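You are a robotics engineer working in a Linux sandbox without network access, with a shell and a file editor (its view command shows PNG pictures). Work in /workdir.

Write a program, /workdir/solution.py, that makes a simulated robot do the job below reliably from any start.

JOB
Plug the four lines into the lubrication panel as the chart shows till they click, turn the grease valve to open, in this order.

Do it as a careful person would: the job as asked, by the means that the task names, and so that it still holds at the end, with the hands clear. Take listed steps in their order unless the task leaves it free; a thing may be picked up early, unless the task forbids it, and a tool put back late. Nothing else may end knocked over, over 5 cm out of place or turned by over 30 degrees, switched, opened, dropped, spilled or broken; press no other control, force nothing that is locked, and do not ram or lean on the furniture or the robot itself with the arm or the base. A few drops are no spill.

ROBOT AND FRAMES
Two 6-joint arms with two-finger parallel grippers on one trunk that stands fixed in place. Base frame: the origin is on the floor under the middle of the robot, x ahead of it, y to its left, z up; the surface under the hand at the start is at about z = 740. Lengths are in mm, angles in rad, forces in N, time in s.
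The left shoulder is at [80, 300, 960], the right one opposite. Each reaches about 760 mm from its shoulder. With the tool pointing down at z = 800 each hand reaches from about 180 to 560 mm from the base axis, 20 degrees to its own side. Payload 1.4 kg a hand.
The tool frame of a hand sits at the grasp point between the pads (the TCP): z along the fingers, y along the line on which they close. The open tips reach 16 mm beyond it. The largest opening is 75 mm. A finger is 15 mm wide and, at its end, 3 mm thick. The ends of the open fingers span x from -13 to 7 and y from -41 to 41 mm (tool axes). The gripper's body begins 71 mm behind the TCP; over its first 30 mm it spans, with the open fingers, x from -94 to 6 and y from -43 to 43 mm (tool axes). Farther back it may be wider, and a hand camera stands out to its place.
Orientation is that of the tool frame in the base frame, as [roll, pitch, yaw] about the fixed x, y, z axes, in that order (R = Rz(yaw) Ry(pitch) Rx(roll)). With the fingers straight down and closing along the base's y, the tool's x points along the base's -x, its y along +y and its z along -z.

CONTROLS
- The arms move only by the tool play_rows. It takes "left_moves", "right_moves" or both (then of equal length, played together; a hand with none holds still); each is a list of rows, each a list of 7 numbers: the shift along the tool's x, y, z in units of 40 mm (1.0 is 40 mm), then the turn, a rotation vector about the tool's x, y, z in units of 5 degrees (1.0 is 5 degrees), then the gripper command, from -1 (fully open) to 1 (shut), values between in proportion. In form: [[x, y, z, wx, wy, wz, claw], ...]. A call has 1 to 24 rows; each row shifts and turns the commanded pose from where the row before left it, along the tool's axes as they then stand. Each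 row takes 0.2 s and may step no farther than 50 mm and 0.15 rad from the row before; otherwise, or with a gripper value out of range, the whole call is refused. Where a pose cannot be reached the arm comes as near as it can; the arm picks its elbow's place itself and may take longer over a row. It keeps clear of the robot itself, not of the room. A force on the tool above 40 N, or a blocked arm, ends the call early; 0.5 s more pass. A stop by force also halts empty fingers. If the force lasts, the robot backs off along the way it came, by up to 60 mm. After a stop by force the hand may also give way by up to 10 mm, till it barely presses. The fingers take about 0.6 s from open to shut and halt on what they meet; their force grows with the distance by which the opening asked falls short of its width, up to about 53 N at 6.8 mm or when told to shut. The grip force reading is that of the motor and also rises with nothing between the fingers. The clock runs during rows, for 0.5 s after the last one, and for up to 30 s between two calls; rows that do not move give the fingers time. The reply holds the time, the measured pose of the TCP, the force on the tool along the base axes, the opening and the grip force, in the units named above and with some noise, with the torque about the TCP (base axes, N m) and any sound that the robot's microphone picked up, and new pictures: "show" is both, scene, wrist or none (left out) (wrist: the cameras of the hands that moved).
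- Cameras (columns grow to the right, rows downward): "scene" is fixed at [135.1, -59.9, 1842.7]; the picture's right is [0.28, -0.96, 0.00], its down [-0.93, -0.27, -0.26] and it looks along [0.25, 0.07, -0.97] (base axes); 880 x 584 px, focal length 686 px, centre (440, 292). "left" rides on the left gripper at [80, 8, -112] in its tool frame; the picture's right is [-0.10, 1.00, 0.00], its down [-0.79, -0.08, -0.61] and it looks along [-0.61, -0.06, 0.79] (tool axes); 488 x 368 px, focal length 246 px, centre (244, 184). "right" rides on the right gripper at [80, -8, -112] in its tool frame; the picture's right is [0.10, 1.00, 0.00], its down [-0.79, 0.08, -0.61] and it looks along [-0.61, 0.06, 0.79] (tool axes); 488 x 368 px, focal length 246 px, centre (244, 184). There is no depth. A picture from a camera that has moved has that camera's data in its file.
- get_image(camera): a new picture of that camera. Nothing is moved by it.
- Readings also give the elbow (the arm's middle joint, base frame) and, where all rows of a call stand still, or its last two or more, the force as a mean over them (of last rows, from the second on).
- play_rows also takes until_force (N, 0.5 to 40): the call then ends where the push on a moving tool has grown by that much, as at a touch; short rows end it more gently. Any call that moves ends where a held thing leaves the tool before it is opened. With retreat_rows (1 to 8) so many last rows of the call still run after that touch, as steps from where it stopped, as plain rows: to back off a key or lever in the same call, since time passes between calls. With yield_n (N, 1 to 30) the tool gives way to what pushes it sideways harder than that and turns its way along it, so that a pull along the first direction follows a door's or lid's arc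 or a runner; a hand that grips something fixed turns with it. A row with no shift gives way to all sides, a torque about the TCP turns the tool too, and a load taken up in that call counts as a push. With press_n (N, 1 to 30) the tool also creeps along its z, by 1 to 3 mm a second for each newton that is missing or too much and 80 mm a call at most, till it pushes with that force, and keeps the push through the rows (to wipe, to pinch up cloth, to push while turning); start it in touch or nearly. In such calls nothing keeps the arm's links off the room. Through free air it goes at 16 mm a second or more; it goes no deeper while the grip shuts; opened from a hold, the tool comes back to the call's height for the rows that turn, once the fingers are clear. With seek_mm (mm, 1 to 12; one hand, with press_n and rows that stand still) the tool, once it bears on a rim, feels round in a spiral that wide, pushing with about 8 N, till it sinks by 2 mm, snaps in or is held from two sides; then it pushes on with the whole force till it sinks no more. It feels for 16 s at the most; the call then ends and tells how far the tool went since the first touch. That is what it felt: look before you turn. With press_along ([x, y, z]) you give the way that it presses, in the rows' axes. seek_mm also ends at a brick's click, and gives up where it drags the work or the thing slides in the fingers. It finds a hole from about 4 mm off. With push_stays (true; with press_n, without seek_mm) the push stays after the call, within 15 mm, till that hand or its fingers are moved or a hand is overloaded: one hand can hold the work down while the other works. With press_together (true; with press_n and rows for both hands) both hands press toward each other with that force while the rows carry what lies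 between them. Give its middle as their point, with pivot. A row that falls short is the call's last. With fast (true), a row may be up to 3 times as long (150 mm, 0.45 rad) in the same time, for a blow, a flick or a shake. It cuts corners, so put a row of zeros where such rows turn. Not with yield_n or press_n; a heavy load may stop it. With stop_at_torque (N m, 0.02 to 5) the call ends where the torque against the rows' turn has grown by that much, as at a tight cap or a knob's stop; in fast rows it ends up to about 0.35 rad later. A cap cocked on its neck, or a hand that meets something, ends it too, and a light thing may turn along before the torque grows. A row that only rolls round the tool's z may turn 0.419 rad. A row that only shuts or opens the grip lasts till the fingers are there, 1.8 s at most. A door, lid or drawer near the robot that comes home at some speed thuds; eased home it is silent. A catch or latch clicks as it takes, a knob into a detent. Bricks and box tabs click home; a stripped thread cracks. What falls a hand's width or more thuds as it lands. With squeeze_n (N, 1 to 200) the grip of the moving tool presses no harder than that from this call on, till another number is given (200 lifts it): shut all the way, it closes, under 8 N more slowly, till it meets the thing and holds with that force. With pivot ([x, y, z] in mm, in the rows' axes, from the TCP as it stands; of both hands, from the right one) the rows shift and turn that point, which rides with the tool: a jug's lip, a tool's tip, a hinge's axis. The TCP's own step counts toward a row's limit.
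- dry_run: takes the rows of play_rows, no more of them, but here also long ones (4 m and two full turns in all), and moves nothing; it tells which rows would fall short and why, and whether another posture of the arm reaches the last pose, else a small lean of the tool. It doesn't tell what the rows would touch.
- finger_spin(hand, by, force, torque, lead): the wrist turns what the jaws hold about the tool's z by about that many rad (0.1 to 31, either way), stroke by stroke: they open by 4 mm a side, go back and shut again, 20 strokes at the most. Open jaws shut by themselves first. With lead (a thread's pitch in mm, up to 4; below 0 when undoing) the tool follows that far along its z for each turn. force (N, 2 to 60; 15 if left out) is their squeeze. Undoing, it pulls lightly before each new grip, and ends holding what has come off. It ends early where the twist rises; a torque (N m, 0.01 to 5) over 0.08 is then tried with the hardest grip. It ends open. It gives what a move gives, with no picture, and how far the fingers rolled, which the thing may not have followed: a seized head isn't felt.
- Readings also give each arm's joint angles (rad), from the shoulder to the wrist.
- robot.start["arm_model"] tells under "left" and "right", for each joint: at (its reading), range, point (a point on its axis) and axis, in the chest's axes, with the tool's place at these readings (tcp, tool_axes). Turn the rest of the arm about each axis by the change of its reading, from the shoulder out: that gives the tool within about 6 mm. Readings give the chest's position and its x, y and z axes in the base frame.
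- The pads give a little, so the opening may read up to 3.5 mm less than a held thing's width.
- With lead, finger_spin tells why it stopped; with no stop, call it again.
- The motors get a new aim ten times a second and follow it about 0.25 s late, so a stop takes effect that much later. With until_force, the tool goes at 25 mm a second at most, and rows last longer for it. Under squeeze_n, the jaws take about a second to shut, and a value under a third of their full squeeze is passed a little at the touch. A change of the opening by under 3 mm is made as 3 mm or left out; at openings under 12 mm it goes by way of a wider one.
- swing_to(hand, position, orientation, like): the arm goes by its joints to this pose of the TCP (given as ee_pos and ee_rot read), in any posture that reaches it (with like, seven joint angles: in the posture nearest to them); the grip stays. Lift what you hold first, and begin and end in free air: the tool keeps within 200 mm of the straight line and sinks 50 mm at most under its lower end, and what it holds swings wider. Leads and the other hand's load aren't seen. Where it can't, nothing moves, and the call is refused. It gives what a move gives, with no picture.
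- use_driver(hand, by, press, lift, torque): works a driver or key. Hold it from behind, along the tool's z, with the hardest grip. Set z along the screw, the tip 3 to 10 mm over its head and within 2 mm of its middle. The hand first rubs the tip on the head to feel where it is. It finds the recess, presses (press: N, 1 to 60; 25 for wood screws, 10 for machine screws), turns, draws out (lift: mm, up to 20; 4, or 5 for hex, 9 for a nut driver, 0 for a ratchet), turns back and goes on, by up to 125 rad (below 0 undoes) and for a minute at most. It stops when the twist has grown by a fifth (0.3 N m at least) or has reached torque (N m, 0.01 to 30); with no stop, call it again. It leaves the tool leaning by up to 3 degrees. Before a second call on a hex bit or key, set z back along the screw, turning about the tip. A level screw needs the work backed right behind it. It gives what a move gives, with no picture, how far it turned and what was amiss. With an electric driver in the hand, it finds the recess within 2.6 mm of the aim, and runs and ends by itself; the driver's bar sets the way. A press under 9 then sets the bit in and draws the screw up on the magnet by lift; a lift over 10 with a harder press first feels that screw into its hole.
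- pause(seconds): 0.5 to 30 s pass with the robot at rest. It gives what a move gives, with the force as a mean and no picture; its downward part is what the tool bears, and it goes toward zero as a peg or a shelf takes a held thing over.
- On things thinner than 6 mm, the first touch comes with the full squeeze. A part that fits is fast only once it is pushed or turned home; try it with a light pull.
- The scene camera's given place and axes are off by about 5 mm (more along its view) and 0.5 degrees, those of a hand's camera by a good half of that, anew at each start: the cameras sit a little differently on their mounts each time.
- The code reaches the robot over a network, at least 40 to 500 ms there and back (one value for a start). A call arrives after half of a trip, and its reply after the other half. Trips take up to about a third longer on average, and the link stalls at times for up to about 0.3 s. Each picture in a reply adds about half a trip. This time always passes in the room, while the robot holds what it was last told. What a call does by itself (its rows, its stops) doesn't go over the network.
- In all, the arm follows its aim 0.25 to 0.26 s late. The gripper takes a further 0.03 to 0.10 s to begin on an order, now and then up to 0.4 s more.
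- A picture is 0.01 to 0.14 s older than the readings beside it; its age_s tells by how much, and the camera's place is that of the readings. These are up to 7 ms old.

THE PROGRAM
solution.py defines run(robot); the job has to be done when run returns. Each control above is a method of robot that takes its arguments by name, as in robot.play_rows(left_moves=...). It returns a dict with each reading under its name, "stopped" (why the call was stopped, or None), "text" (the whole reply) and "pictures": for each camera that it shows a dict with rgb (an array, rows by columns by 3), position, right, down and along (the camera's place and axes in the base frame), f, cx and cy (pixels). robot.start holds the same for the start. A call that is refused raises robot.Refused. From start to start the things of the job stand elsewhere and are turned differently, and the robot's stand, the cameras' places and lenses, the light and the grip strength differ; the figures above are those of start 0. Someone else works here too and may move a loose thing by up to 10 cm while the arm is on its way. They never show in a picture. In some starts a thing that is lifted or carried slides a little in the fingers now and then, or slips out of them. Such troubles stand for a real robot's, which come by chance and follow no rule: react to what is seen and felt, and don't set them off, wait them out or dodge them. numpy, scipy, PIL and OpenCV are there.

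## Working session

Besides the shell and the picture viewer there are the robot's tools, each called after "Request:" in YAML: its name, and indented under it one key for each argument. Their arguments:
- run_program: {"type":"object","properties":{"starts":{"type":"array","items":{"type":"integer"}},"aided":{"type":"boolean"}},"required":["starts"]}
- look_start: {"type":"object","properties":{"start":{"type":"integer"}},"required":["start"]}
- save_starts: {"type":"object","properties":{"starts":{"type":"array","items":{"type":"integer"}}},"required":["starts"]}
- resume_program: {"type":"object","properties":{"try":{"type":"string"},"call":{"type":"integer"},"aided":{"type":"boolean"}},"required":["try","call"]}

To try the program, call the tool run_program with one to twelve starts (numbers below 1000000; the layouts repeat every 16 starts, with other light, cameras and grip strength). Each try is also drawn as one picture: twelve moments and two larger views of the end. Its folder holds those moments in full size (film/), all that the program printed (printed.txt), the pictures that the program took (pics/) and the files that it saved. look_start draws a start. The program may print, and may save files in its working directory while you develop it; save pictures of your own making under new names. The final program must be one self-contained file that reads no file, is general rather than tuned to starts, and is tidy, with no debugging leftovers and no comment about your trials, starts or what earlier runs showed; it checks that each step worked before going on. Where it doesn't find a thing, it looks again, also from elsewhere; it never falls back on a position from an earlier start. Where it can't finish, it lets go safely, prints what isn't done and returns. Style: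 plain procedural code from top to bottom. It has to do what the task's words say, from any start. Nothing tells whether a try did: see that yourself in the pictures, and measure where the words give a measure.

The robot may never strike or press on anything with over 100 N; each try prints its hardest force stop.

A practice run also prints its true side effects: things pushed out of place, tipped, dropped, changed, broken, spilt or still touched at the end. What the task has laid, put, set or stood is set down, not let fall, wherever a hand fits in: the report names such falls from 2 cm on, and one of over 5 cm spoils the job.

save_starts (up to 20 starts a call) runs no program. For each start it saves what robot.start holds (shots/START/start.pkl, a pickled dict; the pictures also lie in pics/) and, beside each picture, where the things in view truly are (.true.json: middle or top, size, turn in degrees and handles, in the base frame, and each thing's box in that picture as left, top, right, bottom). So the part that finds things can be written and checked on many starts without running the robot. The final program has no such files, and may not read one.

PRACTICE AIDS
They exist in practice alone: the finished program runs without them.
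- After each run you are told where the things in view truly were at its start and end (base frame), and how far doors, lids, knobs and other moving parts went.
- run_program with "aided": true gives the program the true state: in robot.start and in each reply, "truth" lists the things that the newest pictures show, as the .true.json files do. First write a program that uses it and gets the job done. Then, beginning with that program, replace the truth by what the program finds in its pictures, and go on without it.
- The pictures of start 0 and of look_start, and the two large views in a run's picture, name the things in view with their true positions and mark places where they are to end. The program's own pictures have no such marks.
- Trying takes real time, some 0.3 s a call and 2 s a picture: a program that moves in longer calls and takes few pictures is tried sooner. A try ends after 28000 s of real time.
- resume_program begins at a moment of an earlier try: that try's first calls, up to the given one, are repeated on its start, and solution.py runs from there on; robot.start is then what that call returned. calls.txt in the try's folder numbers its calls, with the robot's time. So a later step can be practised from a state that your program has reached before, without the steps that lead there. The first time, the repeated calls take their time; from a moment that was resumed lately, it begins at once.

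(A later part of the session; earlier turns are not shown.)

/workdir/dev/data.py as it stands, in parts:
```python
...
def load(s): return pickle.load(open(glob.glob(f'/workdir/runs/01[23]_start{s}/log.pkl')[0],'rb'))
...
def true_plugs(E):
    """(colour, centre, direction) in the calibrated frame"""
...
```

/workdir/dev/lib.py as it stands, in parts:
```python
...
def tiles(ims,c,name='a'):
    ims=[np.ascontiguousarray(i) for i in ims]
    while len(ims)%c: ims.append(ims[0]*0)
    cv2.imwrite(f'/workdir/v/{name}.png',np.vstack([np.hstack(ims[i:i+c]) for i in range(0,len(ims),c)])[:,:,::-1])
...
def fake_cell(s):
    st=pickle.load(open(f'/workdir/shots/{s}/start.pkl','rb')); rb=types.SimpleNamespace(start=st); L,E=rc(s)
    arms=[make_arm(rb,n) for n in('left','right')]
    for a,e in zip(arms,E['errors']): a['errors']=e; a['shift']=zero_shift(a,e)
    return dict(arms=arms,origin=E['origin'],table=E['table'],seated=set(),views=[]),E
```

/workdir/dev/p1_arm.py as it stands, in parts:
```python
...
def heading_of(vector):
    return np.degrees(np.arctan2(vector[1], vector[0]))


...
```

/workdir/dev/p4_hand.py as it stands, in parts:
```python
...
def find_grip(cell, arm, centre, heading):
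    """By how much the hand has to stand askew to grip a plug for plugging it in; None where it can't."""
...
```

```bash
cd /workdir; cat dev/p3_plug.py
```

```text
# ---------------------------------------------------------------- the plugs

def colour_maps(view):
    """How surely each pixel has each line's colour; brass counts as yellow. The grey hand sets the white."""
    if 'colours' not in view:
        rgb = view['rgb'].astype(np.float32) + 4
        logs = np.log(rgb / rgb[310:, 150:340].mean((0, 1)))
        u, v = logs[..., 0] - logs[..., 1], logs[..., 2] - logs[..., 1]
        measures = dict(red=(u + 0.6 * v - 0.17) / 0.25, blue=(v - u - 0.22) / 0.3,
                        green=np.minimum(-u - 0.1, -v - 0.15) / 0.17,
                        yellow=np.minimum(-v - 1.6 * u - 0.12, 2 * u + 0.45) / 0.2)
        measures['yellow'] *= cv2.dilate(measures['green'], np.ones((5, 5))) < 0.7
        view['colours'] = {'brass': np.clip(measures['yellow'], 0, 1)}
        for name, measure in measures.items():
            peak = np.maximum(cv2.dilate(cv2.blur(measure, (3, 3)), np.ones((5, 5))), 1.3)
            view['colours'][name] = np.clip(2.5 * measure / peak - 0.5, 0, 1)
        channels = cv2.GaussianBlur(np.dstack([logs.mean(2), 1.5 * u, 1.5 * v]), (0, 0), 0.7)
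        dx, dy = (cv2.Sobel(channels, cv2.CV_32F, *order) / 8 for order in ((1, 0), (0, 1)))
        xx, yy, xy = (dx * dx).sum(2), (dy * dy).sum(2), (dx * dy).sum(2)
        strongest = cv2.GaussianBlur(cv2.dilate(xx + yy, np.ones((5, 5))), (0, 0), 1)
        view['edges'] = np.dstack([xx - yy, 2 * xy]) / (strongest + 0.003)[..., None]
    return view['colours']


def lying(heading):
    """The axes of a level plug: toward its tip, across it, and up."""
    return turn(np.radians(heading) * UP)


def plug_outline(view, centre, axes, roll):
    """Points on the plug's visible edges, in its own axes, with their weights and their directions in the picture."""
    def rings(profile, count=20, first=0.0):
        angles = np.radians(first + np.arange(count) * 360 / count)
        return np.array([[along, r * np.cos(a), r * np.sin(a)] for along, r in profile for a in angles])

    def pixels(points):
        return project(view, centre + points @ axes.T).astype(np.float32)

    parts = [rings([(-45, 3), (-26, 3)]), rings(BOOT), rings(NUT, 6, roll), rings(PIN)]
    hulls = [part[cv2.convexHull(pixels(part), returnPoints=False)[:, 0]] for part in parts]
    eye, nut, nut_edges = (view['eye'] - centre) @ axes, parts[2], set()
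    for k in range(6):
        facet = [k, (k + 1) % 6, (k + 1) % 6 + 6, k + 6]
        middle = nut[facet].mean(0)
        if (eye - middle)[1:] @ middle[1:] > 0:
            nut_edges |= {tuple(sorted(pair)) for pair in zip(facet, np.roll(facet, 1))}
    segments = [(1, a, b) for a, b in zip(hulls[1], np.roll(hulls[1], 1, 0))]
    segments += [(2, nut[i], nut[j]) for i, j in sorted(nut_edges)]
    segments += [(3, a, b) for a, b in zip(hulls[3], np.roll(hulls[3], 1, 0))]
    points, weights, directions = [], [], []
    for part, a, b in segments:
        run = pixels(b) - pixels(a)
        length, angle = np.linalg.norm(run), np.arctan2(run[1], run[0])
        count = int(length / 1.5) + 1
        nearer = [pixels(hull) for hull in (hulls[:part] if eye[0] < 0 else hulls[part + 1:])]
        for point in a + (np.arange(count)[:, None] + 0.5) / count * (b - a):
            if all(cv2.pointPolygonTest(hull, pixels(point).tolist(), True) < -0.5 for hull in nearer):
                points.append(point)
                weights.append(length / count * (1, 0.7, 2)[part - 1])
                directions.append([-np.cos(2 * angle), -np.sin(2 * angle)])
    return np.array(points), np.array(weights), np.array(directions)


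def fit_plug(view, centre, axes, spread, roll=0.0, half_width=9.0):
    """Moves the plug's outline onto the picture's edges: its middle, its axes and how well they match.

    spread is how far it may be off along, across and up, and in pitch and heading.
    """
    colour_maps(view)
    points, weights, directions = plug_outline(view, centre, axes, roll)
    weights = weights * (np.abs(points[:, 1]) < half_width)
    spread, random = np.array(spread, float), np.random.default_rng(0)

    def turns(guesses):
        return Rotation.from_rotvec(np.c_[0 * guesses[:, 0], np.radians(guesses[:, 3:] * spread[3:])]).as_matrix()

    best = np.zeros((12, 5))
    for scatter in (1.0, 0.5, 0.35, 0.25, 0.18, 0.12, 0.08, 0.05):
        guesses = np.r_[best, np.repeat(best, 60, 0) + scatter * random.normal(size=(720, 5))]
        moved = (guesses * spread)[:, None, :3] + points @ turns(guesses).transpose(0, 2, 1)
        aligned = (sample(view['edges'], project(view, centre + moved @ axes.T)) * directions).sum(2)
        match = np.maximum(aligned, -0.1) @ weights / weights.sum()
        order = np.argsort(0.006 * (guesses ** 2).sum(1) - match)[:12]
        best = guesses[order]
    best = best.mean(0, keepdims=True)
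    return centre + axes @ (best[0] * spread)[:3], axes @ turns(best)[0], match[order].mean()


def hand_shape(opening):
    """Points on the fingers, the gripper's body and the camera, in the tool's axes."""
    half = opening / 2
    levels = [(16, -8, 7, half + 3), (-8, -30, 6, half + 6), (-35, -55, 6, half + 14), (-60, -80, 6, half + 22),
              (-71, -94, 6, 45), (-101, -94, 6, 45), (-92, 60, 100, 28), (-132, 60, 100, 28)]
    return np.array([[[x, side * width, z] for x in (front, (front + back) / 2, back) for side in (-1, 0, 1)]
                     for z, front, back, width in levels], float)


def shows(view, points):
    """Which of the points lie in the picture and not behind the hand."""
    if 'clear' not in view:
        view['clear'] = np.ones(view['rgb'].shape[:2], np.float32)
        position, rot = view['tool']
        shape = hand_shape(view['width'])[:6]
        for side in (-1, 1):
            finger = shape[:, shape[0, :, 1] * side >= 0].copy()
            finger[:4, :, 1] = side * np.maximum(np.abs(finger[:4, :, 1]), view['width'] / 2)
            for slab in zip(finger, finger[1:]):
                pixels = project(view, position + np.concatenate(slab) @ rot.T).clip(-2000, 2000).astype(np.int32)
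                cv2.fillConvexPoly(view['clear'], cv2.convexHull(pixels), 0)
        view['clear'] = cv2.erode(view['clear'], np.ones((9, 9)))
    return sample(view['clear'], project(view, points)) > 0.9


def spot_plugs(view, colour, spots):
    """Where among these spots a plug of the colour seems to lie: (likeness, middle, heading), the best first."""
    maps = colour_maps(view)
    rim = np.array([3.5 * level(heading) for heading in range(0, 360, 60)])
    spots = spots[sample(maps[colour], project(view, spots[:, None] + rim)).mean(1) > 0.6]
    if len(spots) == 0:
        return []
    headings = np.arange(0, 360, 10)
    along = np.array([level(heading) for heading in headings])
    across = np.cross(along, (spots - view['eye'])[:, None])
    across /= np.linalg.norm(across, axis=2, keepdims=True)
    middles = spots[:, None] + 18 * along

    def strips(name, alongs, acrosses):
        return np.array([np.mean([sample(maps[name], project(view, middles + a * along + b * across))
                                  for a in alongs], 0) for b in acrosses])

    boot, nut = strips(colour, (-20, -17.5, -15), (-4, -1.5, 1.5, 4)), strips('brass', (-6, 0, 6), (-5.5, -2, 2, 5.5))
    beside = strips(colour, (-38, -33), (-6.5, 6.5)).mean(0) + strips(colour, (-21, -15), (-10, 10)).mean(0)
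    if colour == 'yellow':
        runs_on = strips(colour, (17, 21, 25), (-9, -6, -3, 0, 3, 6, 9)).max(0)
    else:
        runs_on = strips(colour, (-5, 0, 5), (-5, -2, 2, 5)).mean(0)
    likeness = (0.5 * (boot.mean(0) + boot.min(0)) + 0.25 * (nut.mean(0) + nut.min(0)) - 0.5 * beside - 0.6 * runs_on
                + 0.6 * strips(colour, (-31, -36, -41, -46), (0,))[0] - 0.5)
    likeness *= shows(view, middles + 6 * along) & shows(view, middles + 20 * along)
    found = []
    while len(found) < 4 and likeness.max() > 0.7:
        i, j = np.unravel_index(likeness.argmax(), likeness.shape)
        found.append((likeness[i, j], middles[i, j], headings[j]))
        likeness[np.linalg.norm(spots - spots[i], axis=1) < 25] = 0
    return found


def find_plugs(view, colour, spots):
    """The plugs of a colour that lie at any of these spots: (sureness, middle, heading)."""
    plugs = []
    for likeness, centre, heading in spot_plugs(view, colour, spots[in_picture(view, spots)]):
        centre, axes, match = fit_plug(view, centre - 2 * level(heading), lying(heading), (3, 2, 0.01, 0.01, 6))
        if likeness + match > 1.3:
            plugs.append((likeness + match, centre, heading_of(axes[:, 0])))
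    return plugs
```

```bash
cd /workdir; cat dev/p4_hand.py dev/p5_job.py dev/devtools.py dev/e11.py
```

```text
# ---------------------------------------------------------------- handling a plug

def hand_is_clear(cell, position, rot, opening):
    points = (position + hand_shape(opening).reshape(-1, 3) @ rot.T - cell['origin'])[:, None]
    return not ((points > OBSTACLES[:, 0]) & (points < OBSTACLES[:, 1])).all(2).any()


def grip_pose(cell, centre, heading, skew=0.0, tilt=GRIP_TILT, roll=0.0):
    """Where the hand grips the rear half of a lying plug's nut, with the fingertips on the table."""
    rot = facing(heading + skew, tilt, roll)
    tips = hand_shape(10)[0] @ rot.T
    position = np.r_[centre[:2], cell['table'] - tips[:, 2].min()]
    return position - 7 * level(heading) - (GRIP_BEHIND - 7) * level(heading + skew), rot


def find_grip(cell, arm, centre, heading):
    """By how much the hand has to stand askew to grip a plug for plugging it in; None where it can't."""
    for skew in (0, -12, 12, -24, 24):
        position, rot = grip_pose(cell, centre, heading, skew)
        if (hand_is_clear(cell, position, rot, GRIP_OPENING + abs(skew) / 4) and reaches(arm, position, rot)
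                and reaches(arm, position + 50 * UP, rot, 0.04)):
            return skew
    return None


def steer(arm, position, rot):
    """One step to a pose close by, reckoned from where the hand truly is."""
    now, axes = true_pose(arm)
    return nudge(arm, position - now, turn_of(rot @ axes.T))


def touch_down(arm, position, rot):
    """Lowers the hand till it rests on something, and tells how far above the pose that is."""
    for above in (20, 10, 4):
        steer(arm, position + above * UP, rot)
    for step in range(7):
        before = true_pose(arm)[0]
        nudge(arm, (position - before) * [0.7, 0.7, 0] - 3 * UP)
        if step and before[2] - true_pose(arm)[0][2] < 0.6:
            break
    return true_pose(arm)[0][2] - position[2]


def rise(arm, height):
    position, rot = true_pose(arm)
    return move(arm, (position + height * UP, rot), step=20)


def holds_plug(arm):
    return 11.3 < arm['width'] < 15.8


def sight_held_plug(arm, view, spread):
    """Brings the plug's pose in the hand up to date, and tells how well it matches the picture."""
    (position, rot), (centre, axes) = view['tool'], arm['held']
    centre, axes, match = fit_plug(view, position + rot @ centre, rot @ axes, spread,
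                                   30 if arm['width'] < 13.4 else 0, half_width=6.5)
    arm['held'] = (rot.T @ (centre - position), rot.T @ axes)
    return match


def look_closely(cell, arm, colour, centre, heading):
    """Hovers over a plug till it lies where the hand expects it: the pose to grip it in, or None."""
    steady = False
    for attempt in range(4):
        skew = find_grip(cell, arm, centre, heading)
        if skew is None:
            return None
        position, rot = grip_pose(cell, centre, heading, skew)
        arm['opening'] = GRIP_OPENING + abs(skew) / 4
        if steady:
            return position, rot
        if attempt:
            move(arm, (position + 45 * UP, rot))
        else:
            travel(cell, arm, position + 45 * UP, rot)
        grid = np.mgrid[-60:61:2.0, -60:61:2.0, 0:1].reshape(3, -1).T
        seen = find_plugs(look(arm), colour, np.r_[centre[:2], cell['table'] + 7] + grid)
        if not seen:
            return None
        _, new_centre, new_heading = max(seen, key=lambda plug: plug[0] - np.linalg.norm(plug[1] - centre) / 100)
        trace('close', _, new_centre - centre, wrap(new_heading - heading), skew)
        steady = np.linalg.norm(new_centre - centre) < 15 and abs(wrap(new_heading - heading)) < 15
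        centre, heading = new_centre, new_heading
    return None


def pick(cell, arm, colour, centre, heading):
    """Grips a lying plug so that it can be pushed home, and lifts it."""
    for _ in range(2):
        pose = look_closely(cell, arm, colour, centre, heading)
        if pose is None:
            return False
        above = touch_down(arm, *pose)
        trace('touch', above)
        if above < 7:
            opening = arm['opening']
            set_opening(arm, 0, 5)
            trace('width', arm['width'])
            if holds_plug(arm):
                square = facing(0, GRIP_TILT).T
                arm['held'] = (square @ [GRIP_BEHIND, 0, -10.5], square)
                rise(arm, 25)
                match = sight_held_plug(arm, look(arm), (3, 1.5, 1.2, 4, 1.5))
                trace('held', square.T @ arm['held'][0], np.degrees(turn_of(square.T @ arm['held'][1])), match)
                if holds_plug(arm) and match > 0.25:
                    return True
                touch_down(arm, *pose)
            set_opening(arm, opening)
        rise(arm, 45)
    return False


def plugging_pose(arm, hole, roll, held):
    """The hand's pose with the held plug level and its tip at the hole."""
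    centre, axes = held
    rot = turn(np.radians(roll) * AHEAD) @ facing(0, GRIP_TILT)
    rot = turn(np.cross(rot @ axes[:, 0], AHEAD)) @ rot
    return hole - rot @ (centre + 26 * axes[:, 0]), rot


def plugging_roll(cell, arm, socket):
    """How far the hand has to lean toward its shoulder to serve a socket; None where it can't."""
    square = facing(0, GRIP_TILT).T
    hole = cell['origin'] + [0, SOCKET_Y[socket], 0]
    for roll in -arm['side'] * np.array([0, 12, 24]):
        position, rot = plugging_pose(arm, hole, roll, (square @ [GRIP_BEHIND, 0, -10.5], square))
        if reaches(arm, position + 25 * AHEAD, rot) and reaches(arm, position + [-40, 0, 50], rot):
            return roll
    return None


def commanded_joints(arm):
    """The joint angles that the commanded pose stands for."""
    q = arm['q']
    for _ in range(20):
        tcp, rot, axes, points = forward(arm, q)
        miss = np.r_[arm['aim'][0] - tcp, turn_of(arm['aim'][1] @ rot.T)]
        q = q + 0.7 * np.linalg.solve(np.r_[np.cross(axes, tcp - points).T, axes.T], miss)
    return q


def push(arm, rot, advance, force):
    """Presses along the plug and lets off again; returns the reply and how far the hand has gone for good.

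    The joints are soft, so each is aimed as far past its place as its share of the force bends it.
    """
    start = true_pose(arm)[0]
    slack = commanded_joints(arm) - arm['q']
    tcp, axes_now, axes, points = forward(arm, arm['q'])
    give = np.cross(axes, tcp + axes_now @ arm['held'][0] - points) @ AHEAD / 1000 * (1 / STIFFNESS + SAG_PER_NM)
    steps = max(3, int(np.ceil(abs(force) / 5)))
    shares = np.arange(1, steps + 1) / steps
    ramp = [(min(1.0, 1.3 * share), share) for share in shares] + [(1.0, 1.0)]
    ramp += [(0.5, share) for share in shares[::-1] - 1 / steps]
    aims = [forward(arm, solve_arm(arm, start + way * advance, rot, arm['q'])[0] + slack + give * force * share)[:2]
            for way, share in ramp]
    reply = play(arm, aims)
    return reply, (true_pose(arm)[0] - start) @ AHEAD


def line_up(cell, arm, socket, roll):
    """Stands the plug before its socket and sights both: the hole's place and the line of sight to it, or None."""
    hole = cell['origin'] + [0, SOCKET_Y[socket], 0]
    for attempt in range(4):
        position, rot = plugging_pose(arm, hole, roll, arm['held'])
        if attempt == 0:
            move(arm, (position + [-38, 0, 3], rot), step=15)
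        for before in (32, 26):
            steer(arm, position + [-before, 0, 2], rot)
        if not holds_plug(arm):
            return None
        view = look(arm)
        match = sight_held_plug(arm, view, (1.5, 0.8, 0.7, 3, 1))
        rings = sight_sockets(view, cell['origin'], 7, [socket])
        trace('line', facing(0, 25) @ arm['held'][0], np.degrees(turn_of(facing(0, 25) @ arm['held'][1])), match, len(rings), arm['width'])
        if rings:
            ray = view['axes'] @ np.r_[(rings[0][1] - view['centre']) / view['f'], 1]
            ray /= ray[0]
            hole = view['eye'] + (hole[0] - view['eye'][0]) * ray
            new_position, new_rot = plugging_pose(arm, hole, roll, arm['held'])
            if np.linalg.norm((new_position - position)[1:]) < 4 and np.linalg.norm(turn_of(new_rot @ rot.T)) < 0.08:
                return hole, ray
    return None


def insert(cell, arm, socket):
    """Brings the held plug into its socket and pushes it home."""
    roll = plugging_roll(cell, arm, socket)
    for across, up in ((0, 0), (0, 0), (0, 1.5), (0, -1.5), (1.5, 0), (-1.5, 0), (0, 3), (0, -3)):
        sighted = line_up(cell, arm, socket, roll)
        if sighted is None:
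            return False
        hole, ray = sighted
        trace('hole', hole - cell['origin'] - [0, SOCKET_Y[socket], 0])
        position, rot = plugging_pose(arm, hole + [0, across, up], roll, arm['held'])
        for before in (16, 10, 6.5, 4.5, 3, 1.5):
            steer(arm, position - before * AHEAD - min(before, 4.5) * (ray - AHEAD), rot)
        trace('mouth', true_pose(arm)[0] - position)
        look(arm, 'mouth')
        push(arm, rot, position + 2 * ray + 3 * AHEAD - true_pose(arm)[0], 8)
        depth = (true_pose(arm)[0] - position) @ AHEAD
        trace('entry', true_pose(arm)[0] - position)
        if depth > 3:
            for force in (19, 23, 27):
                reply, _ = push(arm, rot, max(15 - depth, 3) * AHEAD, force)
                depth = (true_pose(arm)[0] - position) @ AHEAD
                trace('push', force, true_pose(arm)[0] - position, extra(reply))
                if 'snap' in reply['text']:
                    break
            if 'snap' in reply['text'] or depth > 11:
                gone = push(arm, rot, -4 * AHEAD, -8)[1]
                trace('pull', gone)
                if gone > -4:
                    return True
        move(arm, (np.r_[position[0] - 20, true_pose(arm)[0][1:]], rot), step=8)
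    return False


def let_go(arm):
    """Opens the fingers where they are and lifts the hand off."""
    move(arm, true_pose(arm))
    set_opening(arm, GRIP_OPENING)
    position, rot = true_pose(arm)
    move(arm, (position - 8 * AHEAD + 50 * rot @ facing(0, GRIP_TILT).T @ UP, rot), step=20)


def carry(cell, arm, socket):
    """Carries the held plug over the other hoses to the front of a socket."""
    position, rot = true_pose(arm)
    goal, goal_rot = plugging_pose(arm, cell['origin'] + [-40, SOCKET_Y[socket], 45], plugging_roll(cell, arm, socket),
                                   arm['held'])
    poses = []
    if position[2] < goal[2]:
        poses.append((np.array([min(position[0], goal[0]), position[1], goal[2]]), rot))
    move(arm, *poses, (goal, goal_rot), step=22)
    return holds_plug(arm)


def hoist(cell, arm, spot, socket):
    """Draws the line up and out from under the others, and lays its other end down at the spot."""
    position, rot = true_pose(arm)
    heading = heading_of(np.cross(rot[:, 1], UP))
    table, origin = cell['table'], cell['origin']
    out = position + 130 * level(heading)
    out = np.array([np.clip(out[0], 350, origin[0] - 60), np.clip(out[1], origin[1] - 470, origin[1] + 470), 0])
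    front = np.array([origin[0] - 80, origin[1] + SOCKET_Y[socket], 0])

    def high(point, height, tilt, share):
        azimuth = heading_of(point - arm['points'][0])
        return np.r_[point[:2], table + height], facing(azimuth + share * wrap(heading - azimuth), tilt)

    for pose in [high(out, 170, 35, 0.8), high(out, 350, 60, 0.3), high(spot + 25 * AHEAD, 500, 80, 0),
                 high(0.65 * spot + 0.35 * front, 400, 65, 0), high(0.25 * spot + 0.75 * front, 250, 40, 0)]:
        ok = move(arm, pose, step=22)
        trace('hoist', ok, true_pose(arm)[0] - pose[0], arm['width'], arm['force'])
        snap(cell)
    return holds_plug(arm)


# ---------------------------------------------------------------- the job

def survey(cell):
    """Looks over the table with both hands' cameras, and notes the loose plugs of each colour."""
    origin = cell['origin']
    grid = origin + np.mgrid[-260:120:2.5, -560:560:2.5, 0:1].reshape(3, -1).T + (7 - SOCKET_HEIGHT) * UP
    grid = grid[(grid[:, 0] < origin[0] - 4) | (np.abs(grid[:, 1] - origin[1]) > 285)]
    cell['views'] = []
    for arm in sorted(cell['arms'], key=lambda arm: arm is not cell.get('last_used')):
        arm['opening'] = 0
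        for y in origin[1] + arm['side'] * np.array([-110, 110, 330]):
            if y * arm['side'] > -20 and (y * arm['side'] >= 20 or (y - origin[1]) * arm['side'] > 0):
                travel(cell, arm, np.array([max(origin[0] - 140, 290), y, cell['table'] + 135]), facing(0, -12))
                cell['views'].append(look(arm))
        park(cell, arm)
    cell['grid'] = grid


def loose_plugs(cell, colour):
    """The line's loose plugs in the last survey, the surest first: (middle, heading)."""
    seen, plugs = [], []
    for view in cell['views']:
        seen += find_plugs(view, colour, cell['grid'][np.linalg.norm(cell['grid'] - view['eye'], axis=1) < 420])
    for sureness, centre, heading in sorted(seen, key=lambda plug: -plug[0]):
        if all(np.linalg.norm(centre - other) > 30 for other, _ in plugs):
            plugs.append((centre, heading))
            trace('seen', colour, sureness, centre - cell['origin'], heading)
    return plugs[:sum(socket not in cell['seated'] for socket in LINES[colour])]


# ---- development only
import pickle, time
np.set_printoptions(suppress=True, linewidth=170, precision=2)
LOG = []; CALLS = []; META = {}
_look = look
def look(arm, tag=''):
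    import inspect
    v = _look(arm)
    v['tag'] = tag or inspect.stack()[1].function; v['hand'] = arm['name']; v['errors'] = arm['errors'].copy(); v['n'] = len(LOG)
    v['truth'] = arm.get('reply', {}).get('truth'); v['t'] = arm.get('reply', {}).get('t')
    LOG.append(v)
    return v
_note = note_reply
def note_reply(arm, reply):
    _note(arm, reply); arm['reply'] = reply
    if 'aim' in arm: CALLS.append(dict(h=arm['name'], aim=arm['aim'], read=arm['read'], q=arm['q'], f=arm['force'], m=reply[arm['name'] + '_moment'], t=reply['t'], stopped=reply['stopped'], text=reply['text'], w=arm['width'], n=len(LOG)))
def dump(**extra):
    pickle.dump((LOG, dict(META, calls=CALLS)), open('log.pkl', 'wb'))
def run(robot):
    try: run2(robot)
    finally: dump()
def extra(r): return [l for l in r['text'].split('\n') if not l.startswith(('left_','right_','chest','t:','left joints','right joints','stops so far'))]
KP=np.array([80,80,80,10,10,10.])
def qaim(arm):
    q=arm['q'].copy()
    for _ in range(30):
        p,Q,ax,pt=forward(arm,q); miss=np.r_[(arm['aim'][0]-p)/300,turn_of(arm['aim'][1]@Q.T)]
        q=q+np.linalg.solve(np.r_[np.cross(ax,p-pt).T/300,ax.T],miss)*0.7
    return q

TRACE=[]
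def trace(*a):
    TRACE.append(' '.join(('%.2f'%x if isinstance(x,float) else str(x)) for x in a)+' #%d'%len(LOG)); open('trace.txt','a').write(TRACE[-1]+'\n')
def snap(cell,tag='scene'):
    r=cell['arms'][0]['robot'].get_image(camera='scene'); LOG.append(dict(view_of(r['pictures']['scene']),tag=tag,truth=r.get('truth')))
def run2(robot):
    st=robot.start
    cell=dict(arms=[make_arm(robot,'left'),make_arm(robot,'right')],seated=set())
    o,s=find_panel_roughly([view_of(st['pictures']['scene'])])
    cell['origin']=cell['rough_origin']=o; cell['table']=NOMINAL_TABLE
    for arm in cell['arms']: calibrate(cell,arm)
    o=cell['origin']; META.update(origin=o,table=cell['table'],errors=[a['errors'] for a in cell['arms']])
    L,R=cell['arms']
    trace([[plugging_roll(cell,a,k) for k in range(8)] for a in (L,R)])
    for colour,arm,which,socket,spot in (('green',R,-1,6,None),('green',R,1,5,None),('blue',L,1,3,None),('blue',R,-1,7,None),('red',L,1,2,(-90,370)),('red',L,1,1,None),('yellow',L,1,4,(-90,370)),('yellow',L,1,0,None)):
        survey(cell)
        plugs=loose_plugs(cell,colour)
        if not plugs: trace('none',colour); continue
        c,h=max(plugs,key=lambda p:p[0][1]*which)
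        trace('==',colour,socket,find_grip(cell,arm,c,h))
        if find_grip(cell,arm,c,h) is None: continue
        cell['last_used']=arm
        if not pick(cell,arm,colour,c,h): trace('no pick'); continue
        if spot: hoist(cell,arm,o+[*spot,0],socket)
        if carry(cell,arm,socket) and insert(cell,arm,socket): cell['seated'].add(socket)
        let_go(arm)
    survey(cell)
    print(cell['seated'])
```

```bash
cd /workdir; cat dev/lib.py dev/data.py dev/t7.py dev/t1.py dev/t9.py; ls runs; ls shots | head -30
```

```text
import types,time,sys
def trace(*a): pass
for f in ('p1_arm','p2_panel','p3_plug','p4_hand','p5_job','data'): exec(open(f'/workdir/dev/{f}.py').read())
np.set_printoptions(suppress=True, linewidth=170, precision=2)
def tiles(ims,c,name='a'):
    ims=[np.ascontiguousarray(i) for i in ims]
    while len(ims)%c: ims.append(ims[0]*0)
    cv2.imwrite(f'/workdir/v/{name}.png',np.vstack([np.hstack(ims[i:i+c]) for i in range(0,len(ims),c)])[:,:,::-1])
def overlay(v,c,A,roll=0,size=(64,80),z=2,text=''):
    u=project(v,c); im=cv2.getRectSubPix(v['rgb'],size,tuple(map(float,u))); im=cv2.resize(im,None,fx=z,fy=z,interpolation=cv2.INTER_CUBIC)
    for p in (project(v,c+plug_outline(v,c,A,roll)[0]@A.T)-u)*z+np.array(size)*z/2-.5:
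        x,y=np.round(p).astype(int)
        if 0<=x<im.shape[1] and 0<=y<im.shape[0]: im[y,x]=(255,0,255)
    cv2.putText(im,text,(2,12),0,.4,(255,255,255),1); return im
def fake_cell(s):
    st=pickle.load(open(f'/workdir/shots/{s}/start.pkl','rb')); rb=types.SimpleNamespace(start=st); L,E=rc(s)
    arms=[make_arm(rb,n) for n in('left','right')]
    for a,e in zip(arms,E['errors']): a['errors']=e; a['shift']=zero_shift(a,e)
    return dict(arms=arms,origin=E['origin'],table=E['table'],seated=set(),views=[]),E
import pickle,glob,numpy as np
def load(s): return pickle.load(open(glob.glob(f'/workdir/runs/01[23]_start{s}/log.pkl')[0],'rb'))
def rc(s): return pickle.load(open(f'/workdir/dev/rc{s}.pkl','rb'))
def true_plugs(E):
    """(colour, centre, direction) in the calibrated frame"""
    off=E['origin']-E['piv']+[70,0,32]; out=[]
    for T in [t for t in E['truth'] if t['name'].endswith('grease line')]:
        col=T['name'].split()[0]
        for t in E['truth']:
            if t['name']==col+' line plug':
                c=np.array(t['centre']); e=min((np.array(k) for k in T['corners']),key=lambda k:np.linalg.norm(k-c)); d=(c-e)/np.linalg.norm(c-e)
                out.append((col,c+off,d))
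    return out
exec(open('/workdir/dev/lib.py').read())
ims=[];TR=[]
for s in range(16):
    L,E=rc(s); o=E['origin']
    V=[v for v in L if v['tag']=='survey']
    g=np.mgrid[o[0]-260:o[0]+120:2.5,o[1]-560:o[1]+560:2.5].reshape(2,-1).T
    g=g[(g[:,0]<o[0]-4)|(np.abs(g[:,1]-o[1])>285)]; g=np.c_[g,np.full(len(g),E['table']+7)]
    T=true_plugs(E); out=[]
    for col in('red','blue','green','yellow'):
        best=[0,0]; false=[]
        tp=[t for t in T if t[0]==col]
        for v in V:
            for l,c,h in spot_plugs(v,col,g[(np.linalg.norm(g-v['eye'],axis=1)<400)&in_picture(v,g)]):
                d=[np.linalg.norm(c-t[1]) + abs(wrap(h-heading_of(t[2])))/3 for t in tp]
                c2,A,m=fit_plug(v,c,lying(h),(3,2,.01,.01,6))
                if min(d)<22: best[np.argmin(d)]=max(best[np.argmin(d)],l+m); TR.append((l,m))
                elif l+m>1.15: false.append('%.2f/%.2f'%(l,m)); ims.append(overlay(v,c2,A,size=(80,64),text='%d%s %.2f %.2f'%(s,col[0],l,m)))
        out.append(col[0]+' '+' '.join('%.2f'%b for b in best)+(' F'+','.join(false) if false else ''))
    print(s,' | '.join(out))
print(np.percentile(TR,[2,10,50,90],axis=0))
tiles(ims[:48],12)
exec(open('/workdir/dev/lib.py').read())
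ims=[];R=[]
for s in range(16):
    L,E=rc(s)
    for v in [v for v in L if v['tag']=='above']:
        col,c,d=min(true_plugs(E),key=lambda p:np.linalg.norm(p[1]-v['plug'][1])+100*(p[0]!=v['plug'][0]))
        t0=time.time()
        g=np.mgrid[-60:61:2.,-60:61:2.].reshape(2,-1).T
        f=spot_plugs(v,col,np.c_[c[:2]+g+[.7,.3],np.full(len(g),E['table']+7)]); t1=time.time()
        if not f: print('none',s,col); continue
        c2,A,m=fit_plug(v,f[0][1],lying(f[0][2]),(3,2,.01,.01,6))
        e=lying(heading_of(d)).T@(c2-c); e0=lying(heading_of(d)).T@(f[0][1]-c)
        R.append([f[0][0],f[1][0] if len(f)>1 else 0,m,e0[0],e0[1],wrap(f[0][2]-heading_of(d)),e[0],e[1],wrap(heading_of(A[:,0])-heading_of(d)),t1-t0,time.time()-t1])
        if abs(e[0])>3 or abs(e[1])>2.5 or abs(R[-1][8])>5 or R[-1][1]>0: print(s,col,np.array(R[-1]))
        ims.append(overlay(v,c2,A,text='%d %.2f %.2f'%(s,f[0][0],m)))
R=np.array(R); print(R.mean(0),R.std(0),R.min(0),R.max(0),sep='\n'); tiles(ims,15)
exec(open('/workdir/dev/lib.py').read())
for s in range(16):
    cell,E=fake_cell(s); o=cell['origin']
    def g(a,c,d):
        k=find_grip(cell,a,c,heading_of(d)); return '' if k is None else a['name'][0].upper()+str(abs(k)//12)
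    print(s,o[:2].round(),' '.join(col[0]+'%d,%d'%tuple((c-o)[:2])+':'+''.join(g(a,c,d) for a in cell['arms']) for col,c,d in true_plugs(E)))
cell,E=fake_cell(0); a=cell['arms'][0]; cell['origin']=np.array([700,100,786.])
for h in (90,45,0,-45,-90):
  print(h)
  for x in range(540,219,-40): print(x,''.join('.' if k is None else str(abs(k)//12) for k in [find_grip(cell,a,np.array([x,y,747.]),h) for y in range(560,-300,-20)]))
002_start0
003_start0
003_start1
003_start11
003_start14
003_start2
003_start5
003_start6
003_start9
004_start0
005_start0
006_start0
007_start0
008_start0
009_start0
010_start0
011_start0
012_start0
012_start1
012_start2
012_start3
012_start4
012_start5
012_start6
012_start7
013_start10
013_start11
013_start12
013_start13
013_start14
013_start15
013_start8
013_start9
014_start0
0
1
10
11
12
13
14
15
2
3
4
5
6
7
8
9
```

```bash
cd /workdir; cat runs/014_start0/trace.txt | cut -c1-170; cat runs/014_start0/printed.txt | tail -20
```

```text
[[np.int64(0), np.int64(0), np.int64(0), np.int64(0), np.int64(0), np.int64(0), np.int64(-12), np.int64(-24)], [None, None, np.int64(24), np.int64(12), np.int64(0), np.in
seen green 2.1092856 [-189.47 -381.09  -43.  ] -90.29 #18
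seen green 2.0359 [-186.57  130.35  -43.  ] 90.75 #18
== green 6 0 #18
close 2.162231 [ 3.63 -3.21 -0.  ] 0.41 0 #19
touch 4.86 #19
width 14.40 #19
held [ 11.26   0.37 -13.28] [-0.   -0.72 -0.15] 0.5434843 #20
line [ 12.19   0.3  -13.28] [ 0.    0.29 -0.25] 0.39650026 1 14.40 #21
hole [ 0.   -0.36 -0.56] #21
mouth [-0.44  0.33 -0.32] #21
entry [ 6.81 -0.16 -0.4 ] #22
push 19 [11.49  0.25 -0.64] [] #22
push 23 [15.53  0.75  0.84] ['heard: snap'] #22
pull 0.13 #22
seen green 2.024164 [-176.31  165.11  -43.  ] 54.64 #26
== green 5 None #26
seen blue 2.1228843 [-47.3  346.12 -43.  ] 92.55 #30
seen blue 1.9557235 [ -23.53 -162.24  -43.  ] -87.02 #30
== blue 3 0 #30
close 1.9457954 [ 3.2 -0.9 -0. ] -0.91 0 #31
touch 1.09 #31
width 14.40 #31
held [ 13.61   0.53 -11.16] [ 0.   -0.59  1.44] 0.4353977 #32
line [ 13.53  -0.25 -11.37] [-0.   -0.54  1.41] 0.4139267 1 14.40 #33
hole [ 0.    0.21 -0.28] #33
mouth [-1.68 -0.62  1.23] #33
entry [ 8.08 -0.59 -0.92] #34
push 19 [14.34 -1.3  -0.65] ['heard: snap'] #34
pull -1.74 #34
seen blue 1.9486661 [ -12.09 -259.85  -43.  ] -78.93 #38
== blue 7 None #38
seen red 1.9852157 [ -63.08 -390.78  -43.  ] -88.45 #42
seen red 1.9648327 [-68.3  117.21 -43.  ] 91.71 #42
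== red 2 -12 #42
close 1.538562 [1.83 2.51 0.  ] -1.62 -12 #43
touch 1.06 #43
width 14.40 #43
held [ 14.53   0.24 -11.34] [-0.    0.05 -0.4 ] 0.35248885 #44
hoist True [-0.28 -3.51 -2.6 ] 14.40 [-3.5 -1.  -1.7] #44
hoist True [-1.35  0.02 -4.54] 14.40 [-2.1  0.7 -4. ] #45
hoist True [-0.93 -1.64 -9.2 ] 14.40 [ 2.9 -1.1  2.8] #46
hoist True [2.64 4.35 5.5 ] 14.40 [-2.2 -1.4 -4.7] #47
hoist True [3.17 4.06 5.58] 14.40 [-1.6  1.7  1.1] #48
line [ 13.38  -0.84 -11.76] [ 0.01  3.37 -0.69] 0.4436123 1 14.40 #50
hole [ 0.   -0.49 -0.34] #50
mouth [-1.12  0.47  0.91] #50
entry [ 4.2  -0.48 -1.55] #51
push 19 [ 8.1  -1.15 -1.4 ] [] #51
push 23 [ 9.61 -0.14 -1.35] [] #51
push 27 [14.82  0.16  0.76] ['heard: snap', 'stopped in row 9 (left hand): the arm was blocked; the commanded pose is now the measured one'] #51
pull 0.72 #51
seen red 1.4355974 [-119.53  250.42  -43.  ] 10.60 #55
== red 1 0 #55
close 1.7359146 [ 4.54 -1.4  -0.  ] -0.14 0 #56
touch 2.13 #56
width 14.40 #56
held [  9.9   -0.3  -11.31] [-0.    6.39 -0.81] 0.43376824 #57
line [ 10.02  -0.3  -11.09] [-0.01  6.88 -1.08] 0.4444389 0 14.40 #58
line [  9.8   -0.33 -10.97] [-0.01  6.59 -1.09] 0.4988927 1 14.40 #59
hole [0.   0.13 0.09] #59
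mouth [-1.78 -0.01  0.51] #59
entry [ 3.79 -1.03 -2.52] #60
push 19 [ 7.43 -1.54 -1.75] [] #60
push 23 [ 7.65 -0.83 -0.99] ['stopped in row 12 (left hand): the arm was blocked; the commanded pose is now the measured one'] #60
push 27 [13.18 -1.4   1.73] ['heard: snap', 'stopped in row 12 (left hand): the arm was blocked; the commanded pose is now the measured one'] #60
pull 0.54 #60
seen yellow 1.9871485 [-141.17  378.38  -43.  ] 88.81 #64
== yellow 4 0 #64
close 1.8257115 [2.01 1.93 0.  ] 1.05 0 #65
touch 2.72 #65
width 14.40 #65
held [ 12.28   0.59 -11.48] [-0.    2.7   0.34] 0.38564816 #66
hoist True [-1.32 -4.17 -6.1 ] 14.40 [-0.2 -1.1 -2.9] #66
hoist True [-2.3  -0.58 -3.31] 14.40 [ 4.1 -0.7  1.3] #67
hoist True [-3.77 -1.05 -3.23] 14.40 [-0.2  0.4 -1.9] #68
hoist True [-3.12  0.98 -0.2 ] 14.40 [ 0.9 -0.3  2.5] #69
hoist True [-3.4   3.52 -1.97] 14.40 [-6.1  2.2 -4.6] #70
line [ 11.12  -0.08 -11.81] [-0.01  4.83  0.28] 0.38969585 1 14.40 #72
hole [ 0.   -0.38 -0.65] #72
mouth [-1.82  0.12 -0.11] #72
entry [ 1.76 -0.9  -2.39] #73
line [ 11.08  -0.49 -11.67] [-0.05  5.08 -0.65] 0.40656316 1 14.40 #74
hole [ 0.   -0.06 -0.05] #74
mouth [-2.14 -0.25  0.96] #74
entry [-2.01 -0.5  -0.54] #75
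line [ 11.27  -0.46 -11.71] [-0.04  4.96 -0.5 ] 0.39719573 0 14.40 #76
line [ 11.23  -0.21 -11.55] [-0.04  4.98 -0.43] 0.39786515 0 14.40 #77
line [ 11.13  -0.3  -11.49] [-0.05  4.6  -0.64] 0.4078778 1 14.40 #78
hole [ 0.    0.4  -0.22] #78
mouth [-2.2   0.27  0.91] #78
entry [-2.1   1.17 -0.42] #79
line [ 11.22  -0.45 -11.4 ] [-0.05  4.93 -0.64] 0.40969253 1 14.40 #80
hole [ 0.   -0.47  0.11] #80
mouth [-2.46  0.22  0.54] #80
entry [ 3.5  -0.02 -1.17] #81
push 19 [ 5.49 -0.14 -1.1 ] [] #81
push 23 [ 7.52  0.13 -0.39] [] #81
push 27 [7.59 1.02 0.57] ['stopped in row 10 (left hand): the arm was blocked; the commanded pose is now the measured one'] #81
line [ 10.78  -0.4  -11.81] [-0.04  9.69 -1.08] 0.3744283 1 14.40 #82
line [ 11.1   -0.24 -12.19] [-0.02 10.42 -0.89] 0.37935546 1 14.40 #83
hole [ 0.   -0.03  0.07] #83
mouth [-2.14 -0.38  0.38] #83
entry [ 5.14 -2.82 -1.58] #84
push 19 [ 8.19 -1.96 -0.38] [] #84
push 23 [ 9.77 -1.84 -0.66] [] #84
push 27 [13.54 -2.38  0.58] ['heard: snap'] #84
pull -0.27 #84
seen yellow 1.9049106 [-147.74  258.47  -43.  ] 34.56 #88
== yellow 0 0 #88
no pick #89
{1, 2, 3, 4, 6}
```

View /workdir/runs/014_start0/film.png

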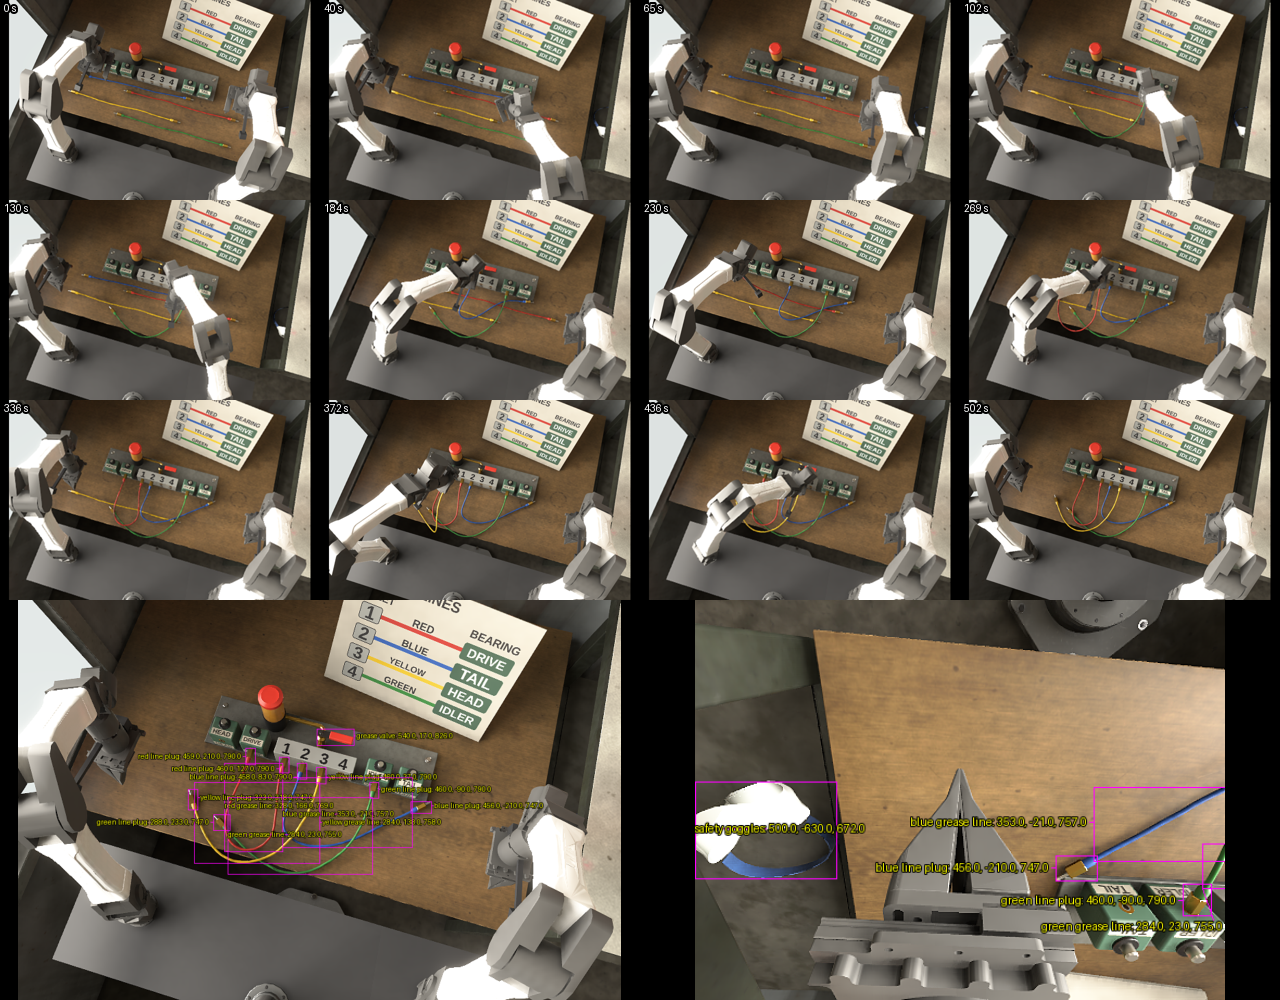

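```bash
cd /workdir; cat > dev/t14.py <<'E'
exec(open('/workdir/dev/lib.py').read())
ims=[]
C=dict(red=(255,0,0),blue=(0,0,255),green=(0,160,0),yellow=(220,180,0))
for s in range(16):
    cell,E=fake_cell(s); o=cell['origin']
    im=np.full((150,400,3),255,np.uint8)
    def P(p): return (int(200-(p[1]-o[1])/3),int(45-(p[0]-o[0])/3))
    cv2.rectangle(im,P(o+[-4,280,0]),P(o+[130,-280,0]),(180,180,180),-1)
    cv2.rectangle(im,P(o+[-245,555,0]),P(o+[300,-555,0]),(120,120,120),1)
    off=E['origin']-E['piv']+[70,0,32]
    for T in [t for t in E['truth'] if t['name'].endswith('grease line')]:
        col=T['name'].split()[0]
        if s==0 and col=='red': print(T)
        pts=np.array(T['corners'])+off
        for a,b in zip(pts,pts[1:]): cv2.line(im,P(a),P(b),C[col],1)
    for col,c,d in true_plugs(E):
        cv2.line(im,P(c-26*d),P(c+26*d),C[col],4)
        t=''.join(a['name'][0].upper() for a in cell['arms'] if find_grip(cell,a,c,heading_of(d)) is not None)
        cv2.putText(im,t or 'x',P(c+40*d+[-10,10,0]),0,.35,(0,0,0),1)
    cv2.line(im,P([0,0,0]),P([260,0,0]),(0,0,0),1)
    cv2.putText(im,'%d: %d %d'%(s,o[0],o[1]),(3,12),0,.45,(0,0,0),1)
    ims.append(im)
tiles(ims,3)
E
python3 dev/t14.py
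```

```text
{'name': 'red grease line', 'centre': [407.0, -75.0, 744.0], 'corners': [[408.0, -305.0, 747.0], [404.0, 155.0, 747.0], [404.0, 155.0, 747.0], [408.0, -305.0, 747.0]], 'top_z': 747.0}
```

View /workdir/v/a.png

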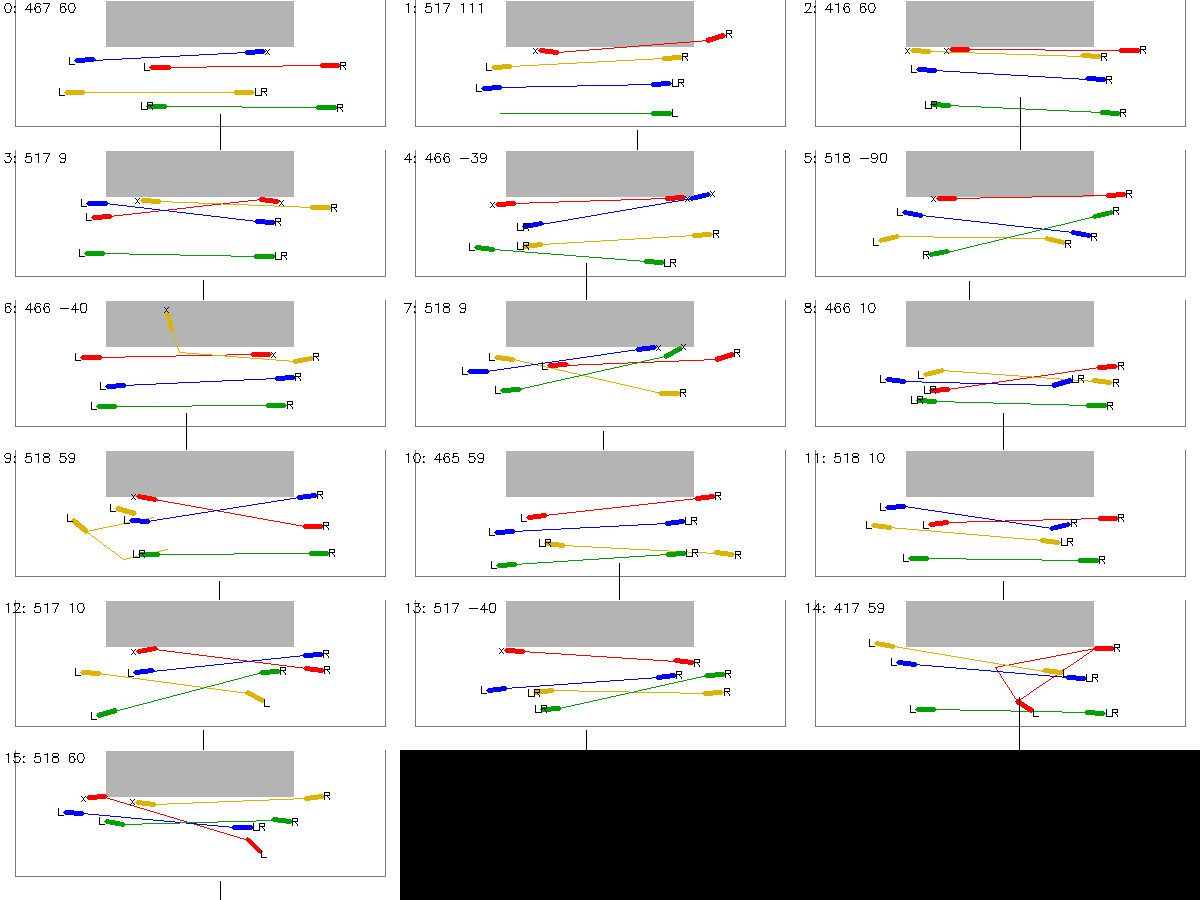

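```bash
cd /workdir; for d in runs/011* runs/012* runs/013* runs/014*; do echo $d $(stat -c '%w %y' $d/log.pkl | cut -c12-19,47-55) $(stat -c '%w' $d | cut -c12-19) $(wc -l < $d/calls.txt); done; ls -la runs/014_start0 | head -20; ls runs/014_start0/pics | wc -l; du -sh runs; df -h /workdir | tail -1; for f in runs/012_start0/pics/* ; do stat -c '%y' $f; done | sort | sed -n '1p;$p'
```

```text
runs/011_start0 14:40:57 14:40:57 14:38:06 146
runs/012_start0 14:46:01 14:46:01 14:45:00 56
runs/012_start1 14:45:33 14:45:33 14:44:34 54
runs/012_start2 14:45:50 14:45:50 14:44:52 48
runs/012_start3 14:45:41 14:45:41 14:44:34 54
runs/012_start4 14:45:45 14:45:45 14:44:34 56
runs/012_start5 14:45:54 14:45:54 14:45:00 54
runs/012_start6 14:45:57 14:45:57 14:44:53 52
runs/012_start7 14:45:41 14:45:41 14:44:34 56
runs/013_start10 14:47:36 14:47:36 14:46:34 52
runs/013_start11 14:47:35 14:47:35 14:46:34 50
runs/013_start12 14:47:42 14:47:42 14:46:35 64
runs/013_start13 14:47:43 14:47:43 14:46:36 64
runs/013_start14 14:47:59 14:47:59 14:46:58 52
runs/013_start15 14:47:57 14:47:57 14:46:58 50
runs/013_start8 14:47:58 14:47:58 14:46:55 58
runs/013_start9 14:47:55 14:47:55 14:46:56 60
runs/014_start0 15:20:17 15:20:18 15:13:27 358
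total 360124
drwxr-xr-x  4 agent agent      4096 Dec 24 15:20 .
drwxr-xr-x 36 agent agent      4096 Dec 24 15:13 ..
-rw-r--r--  1 agent agent      7698 Jan  1  1970 calls.txt
drwxr-xr-x  2 agent agent      4096 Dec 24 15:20 film
-rw-r--r--  1 agent agent   1712786 Jan  1  1970 film.png
-rw-r--r--  1 agent agent 366952266 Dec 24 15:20 log.pkl
drwxr-xr-x  2 agent agent     12288 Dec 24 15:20 pics
-rw-r--r--  1 agent agent        16 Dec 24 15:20 printed.txt
-rw-r--r--  1 agent agent     46293 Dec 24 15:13 solution.py
-rw-r--r--  1 agent agent      5007 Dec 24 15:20 trace.txt
192
1.4G	runs
/dev/vda        252G  3.1G   79G   4% /
1970-01-01 00:00:00.000000000 +0000
1970-01-01 00:00:00.000000000 +0000
```

```bash
cd /workdir; cat > dev/t15.py <<'E'
import json,glob
for s in (1,4,6,9,14):
    T=json.load(open(glob.glob(f'/workdir/shots/{s}/pics/*scene.true.json')[0]))
    T=T['things'] if isinstance(T,dict) and 'things' in T else T
    print(s,[(t['name'][:3],[round(x) for x in t['centre']]) for t in T if 'plug' in t['name']])
E
python3 dev/t15.py
```

```text
1 [('red', [501, 263, 747]), ('red', [540, -237, 747]), ('yel', [455, 403, 747]), ('yel', [481, -105, 747]), ('blu', [392, 433, 747]), ('blu', [404, -74, 747]), ('gre', [316, -74, 747])]
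4 [('red', [443, 243, 747]), ('red', [460, -264, 747]), ('yel', [319, 160, 747]), ('yel', [351, -347, 747]), ('blu', [379, 160, 747]), ('blu', [465, -341, 747]), ('gre', [309, 304, 747]), ('gre', [269, -202, 747])]
6 [('red', [434, 286, 747]), ('red', [442, -222, 747]), ('yel', [540, 51, 808]), ('yel', [425, -349, 747]), ('blu', [348, 213, 747]), ('blu', [372, -294, 747]), ('gre', [287, 240, 747]), ('gre', [290, -268, 747])]
9 [('red', [511, 220, 747]), ('red', [426, -278, 747]), ('yel', [472, 282, 747]), ('yel', [426, 420, 747]), ('blu', [443, 241, 747]), ('blu', [515, -260, 747]), ('gre', [342, 212, 747]), ('gre', [346, -296, 747])]
14 [('red', [237, -13, 747]), ('red', [410, -251, 747]), ('yel', [419, 404, 747]), ('yel', [340, -98, 747]), ('blu', [365, 339, 747]), ('blu', [321, -167, 747]), ('gre', [228, 282, 747]), ('gre', [216, -226, 747])]
```

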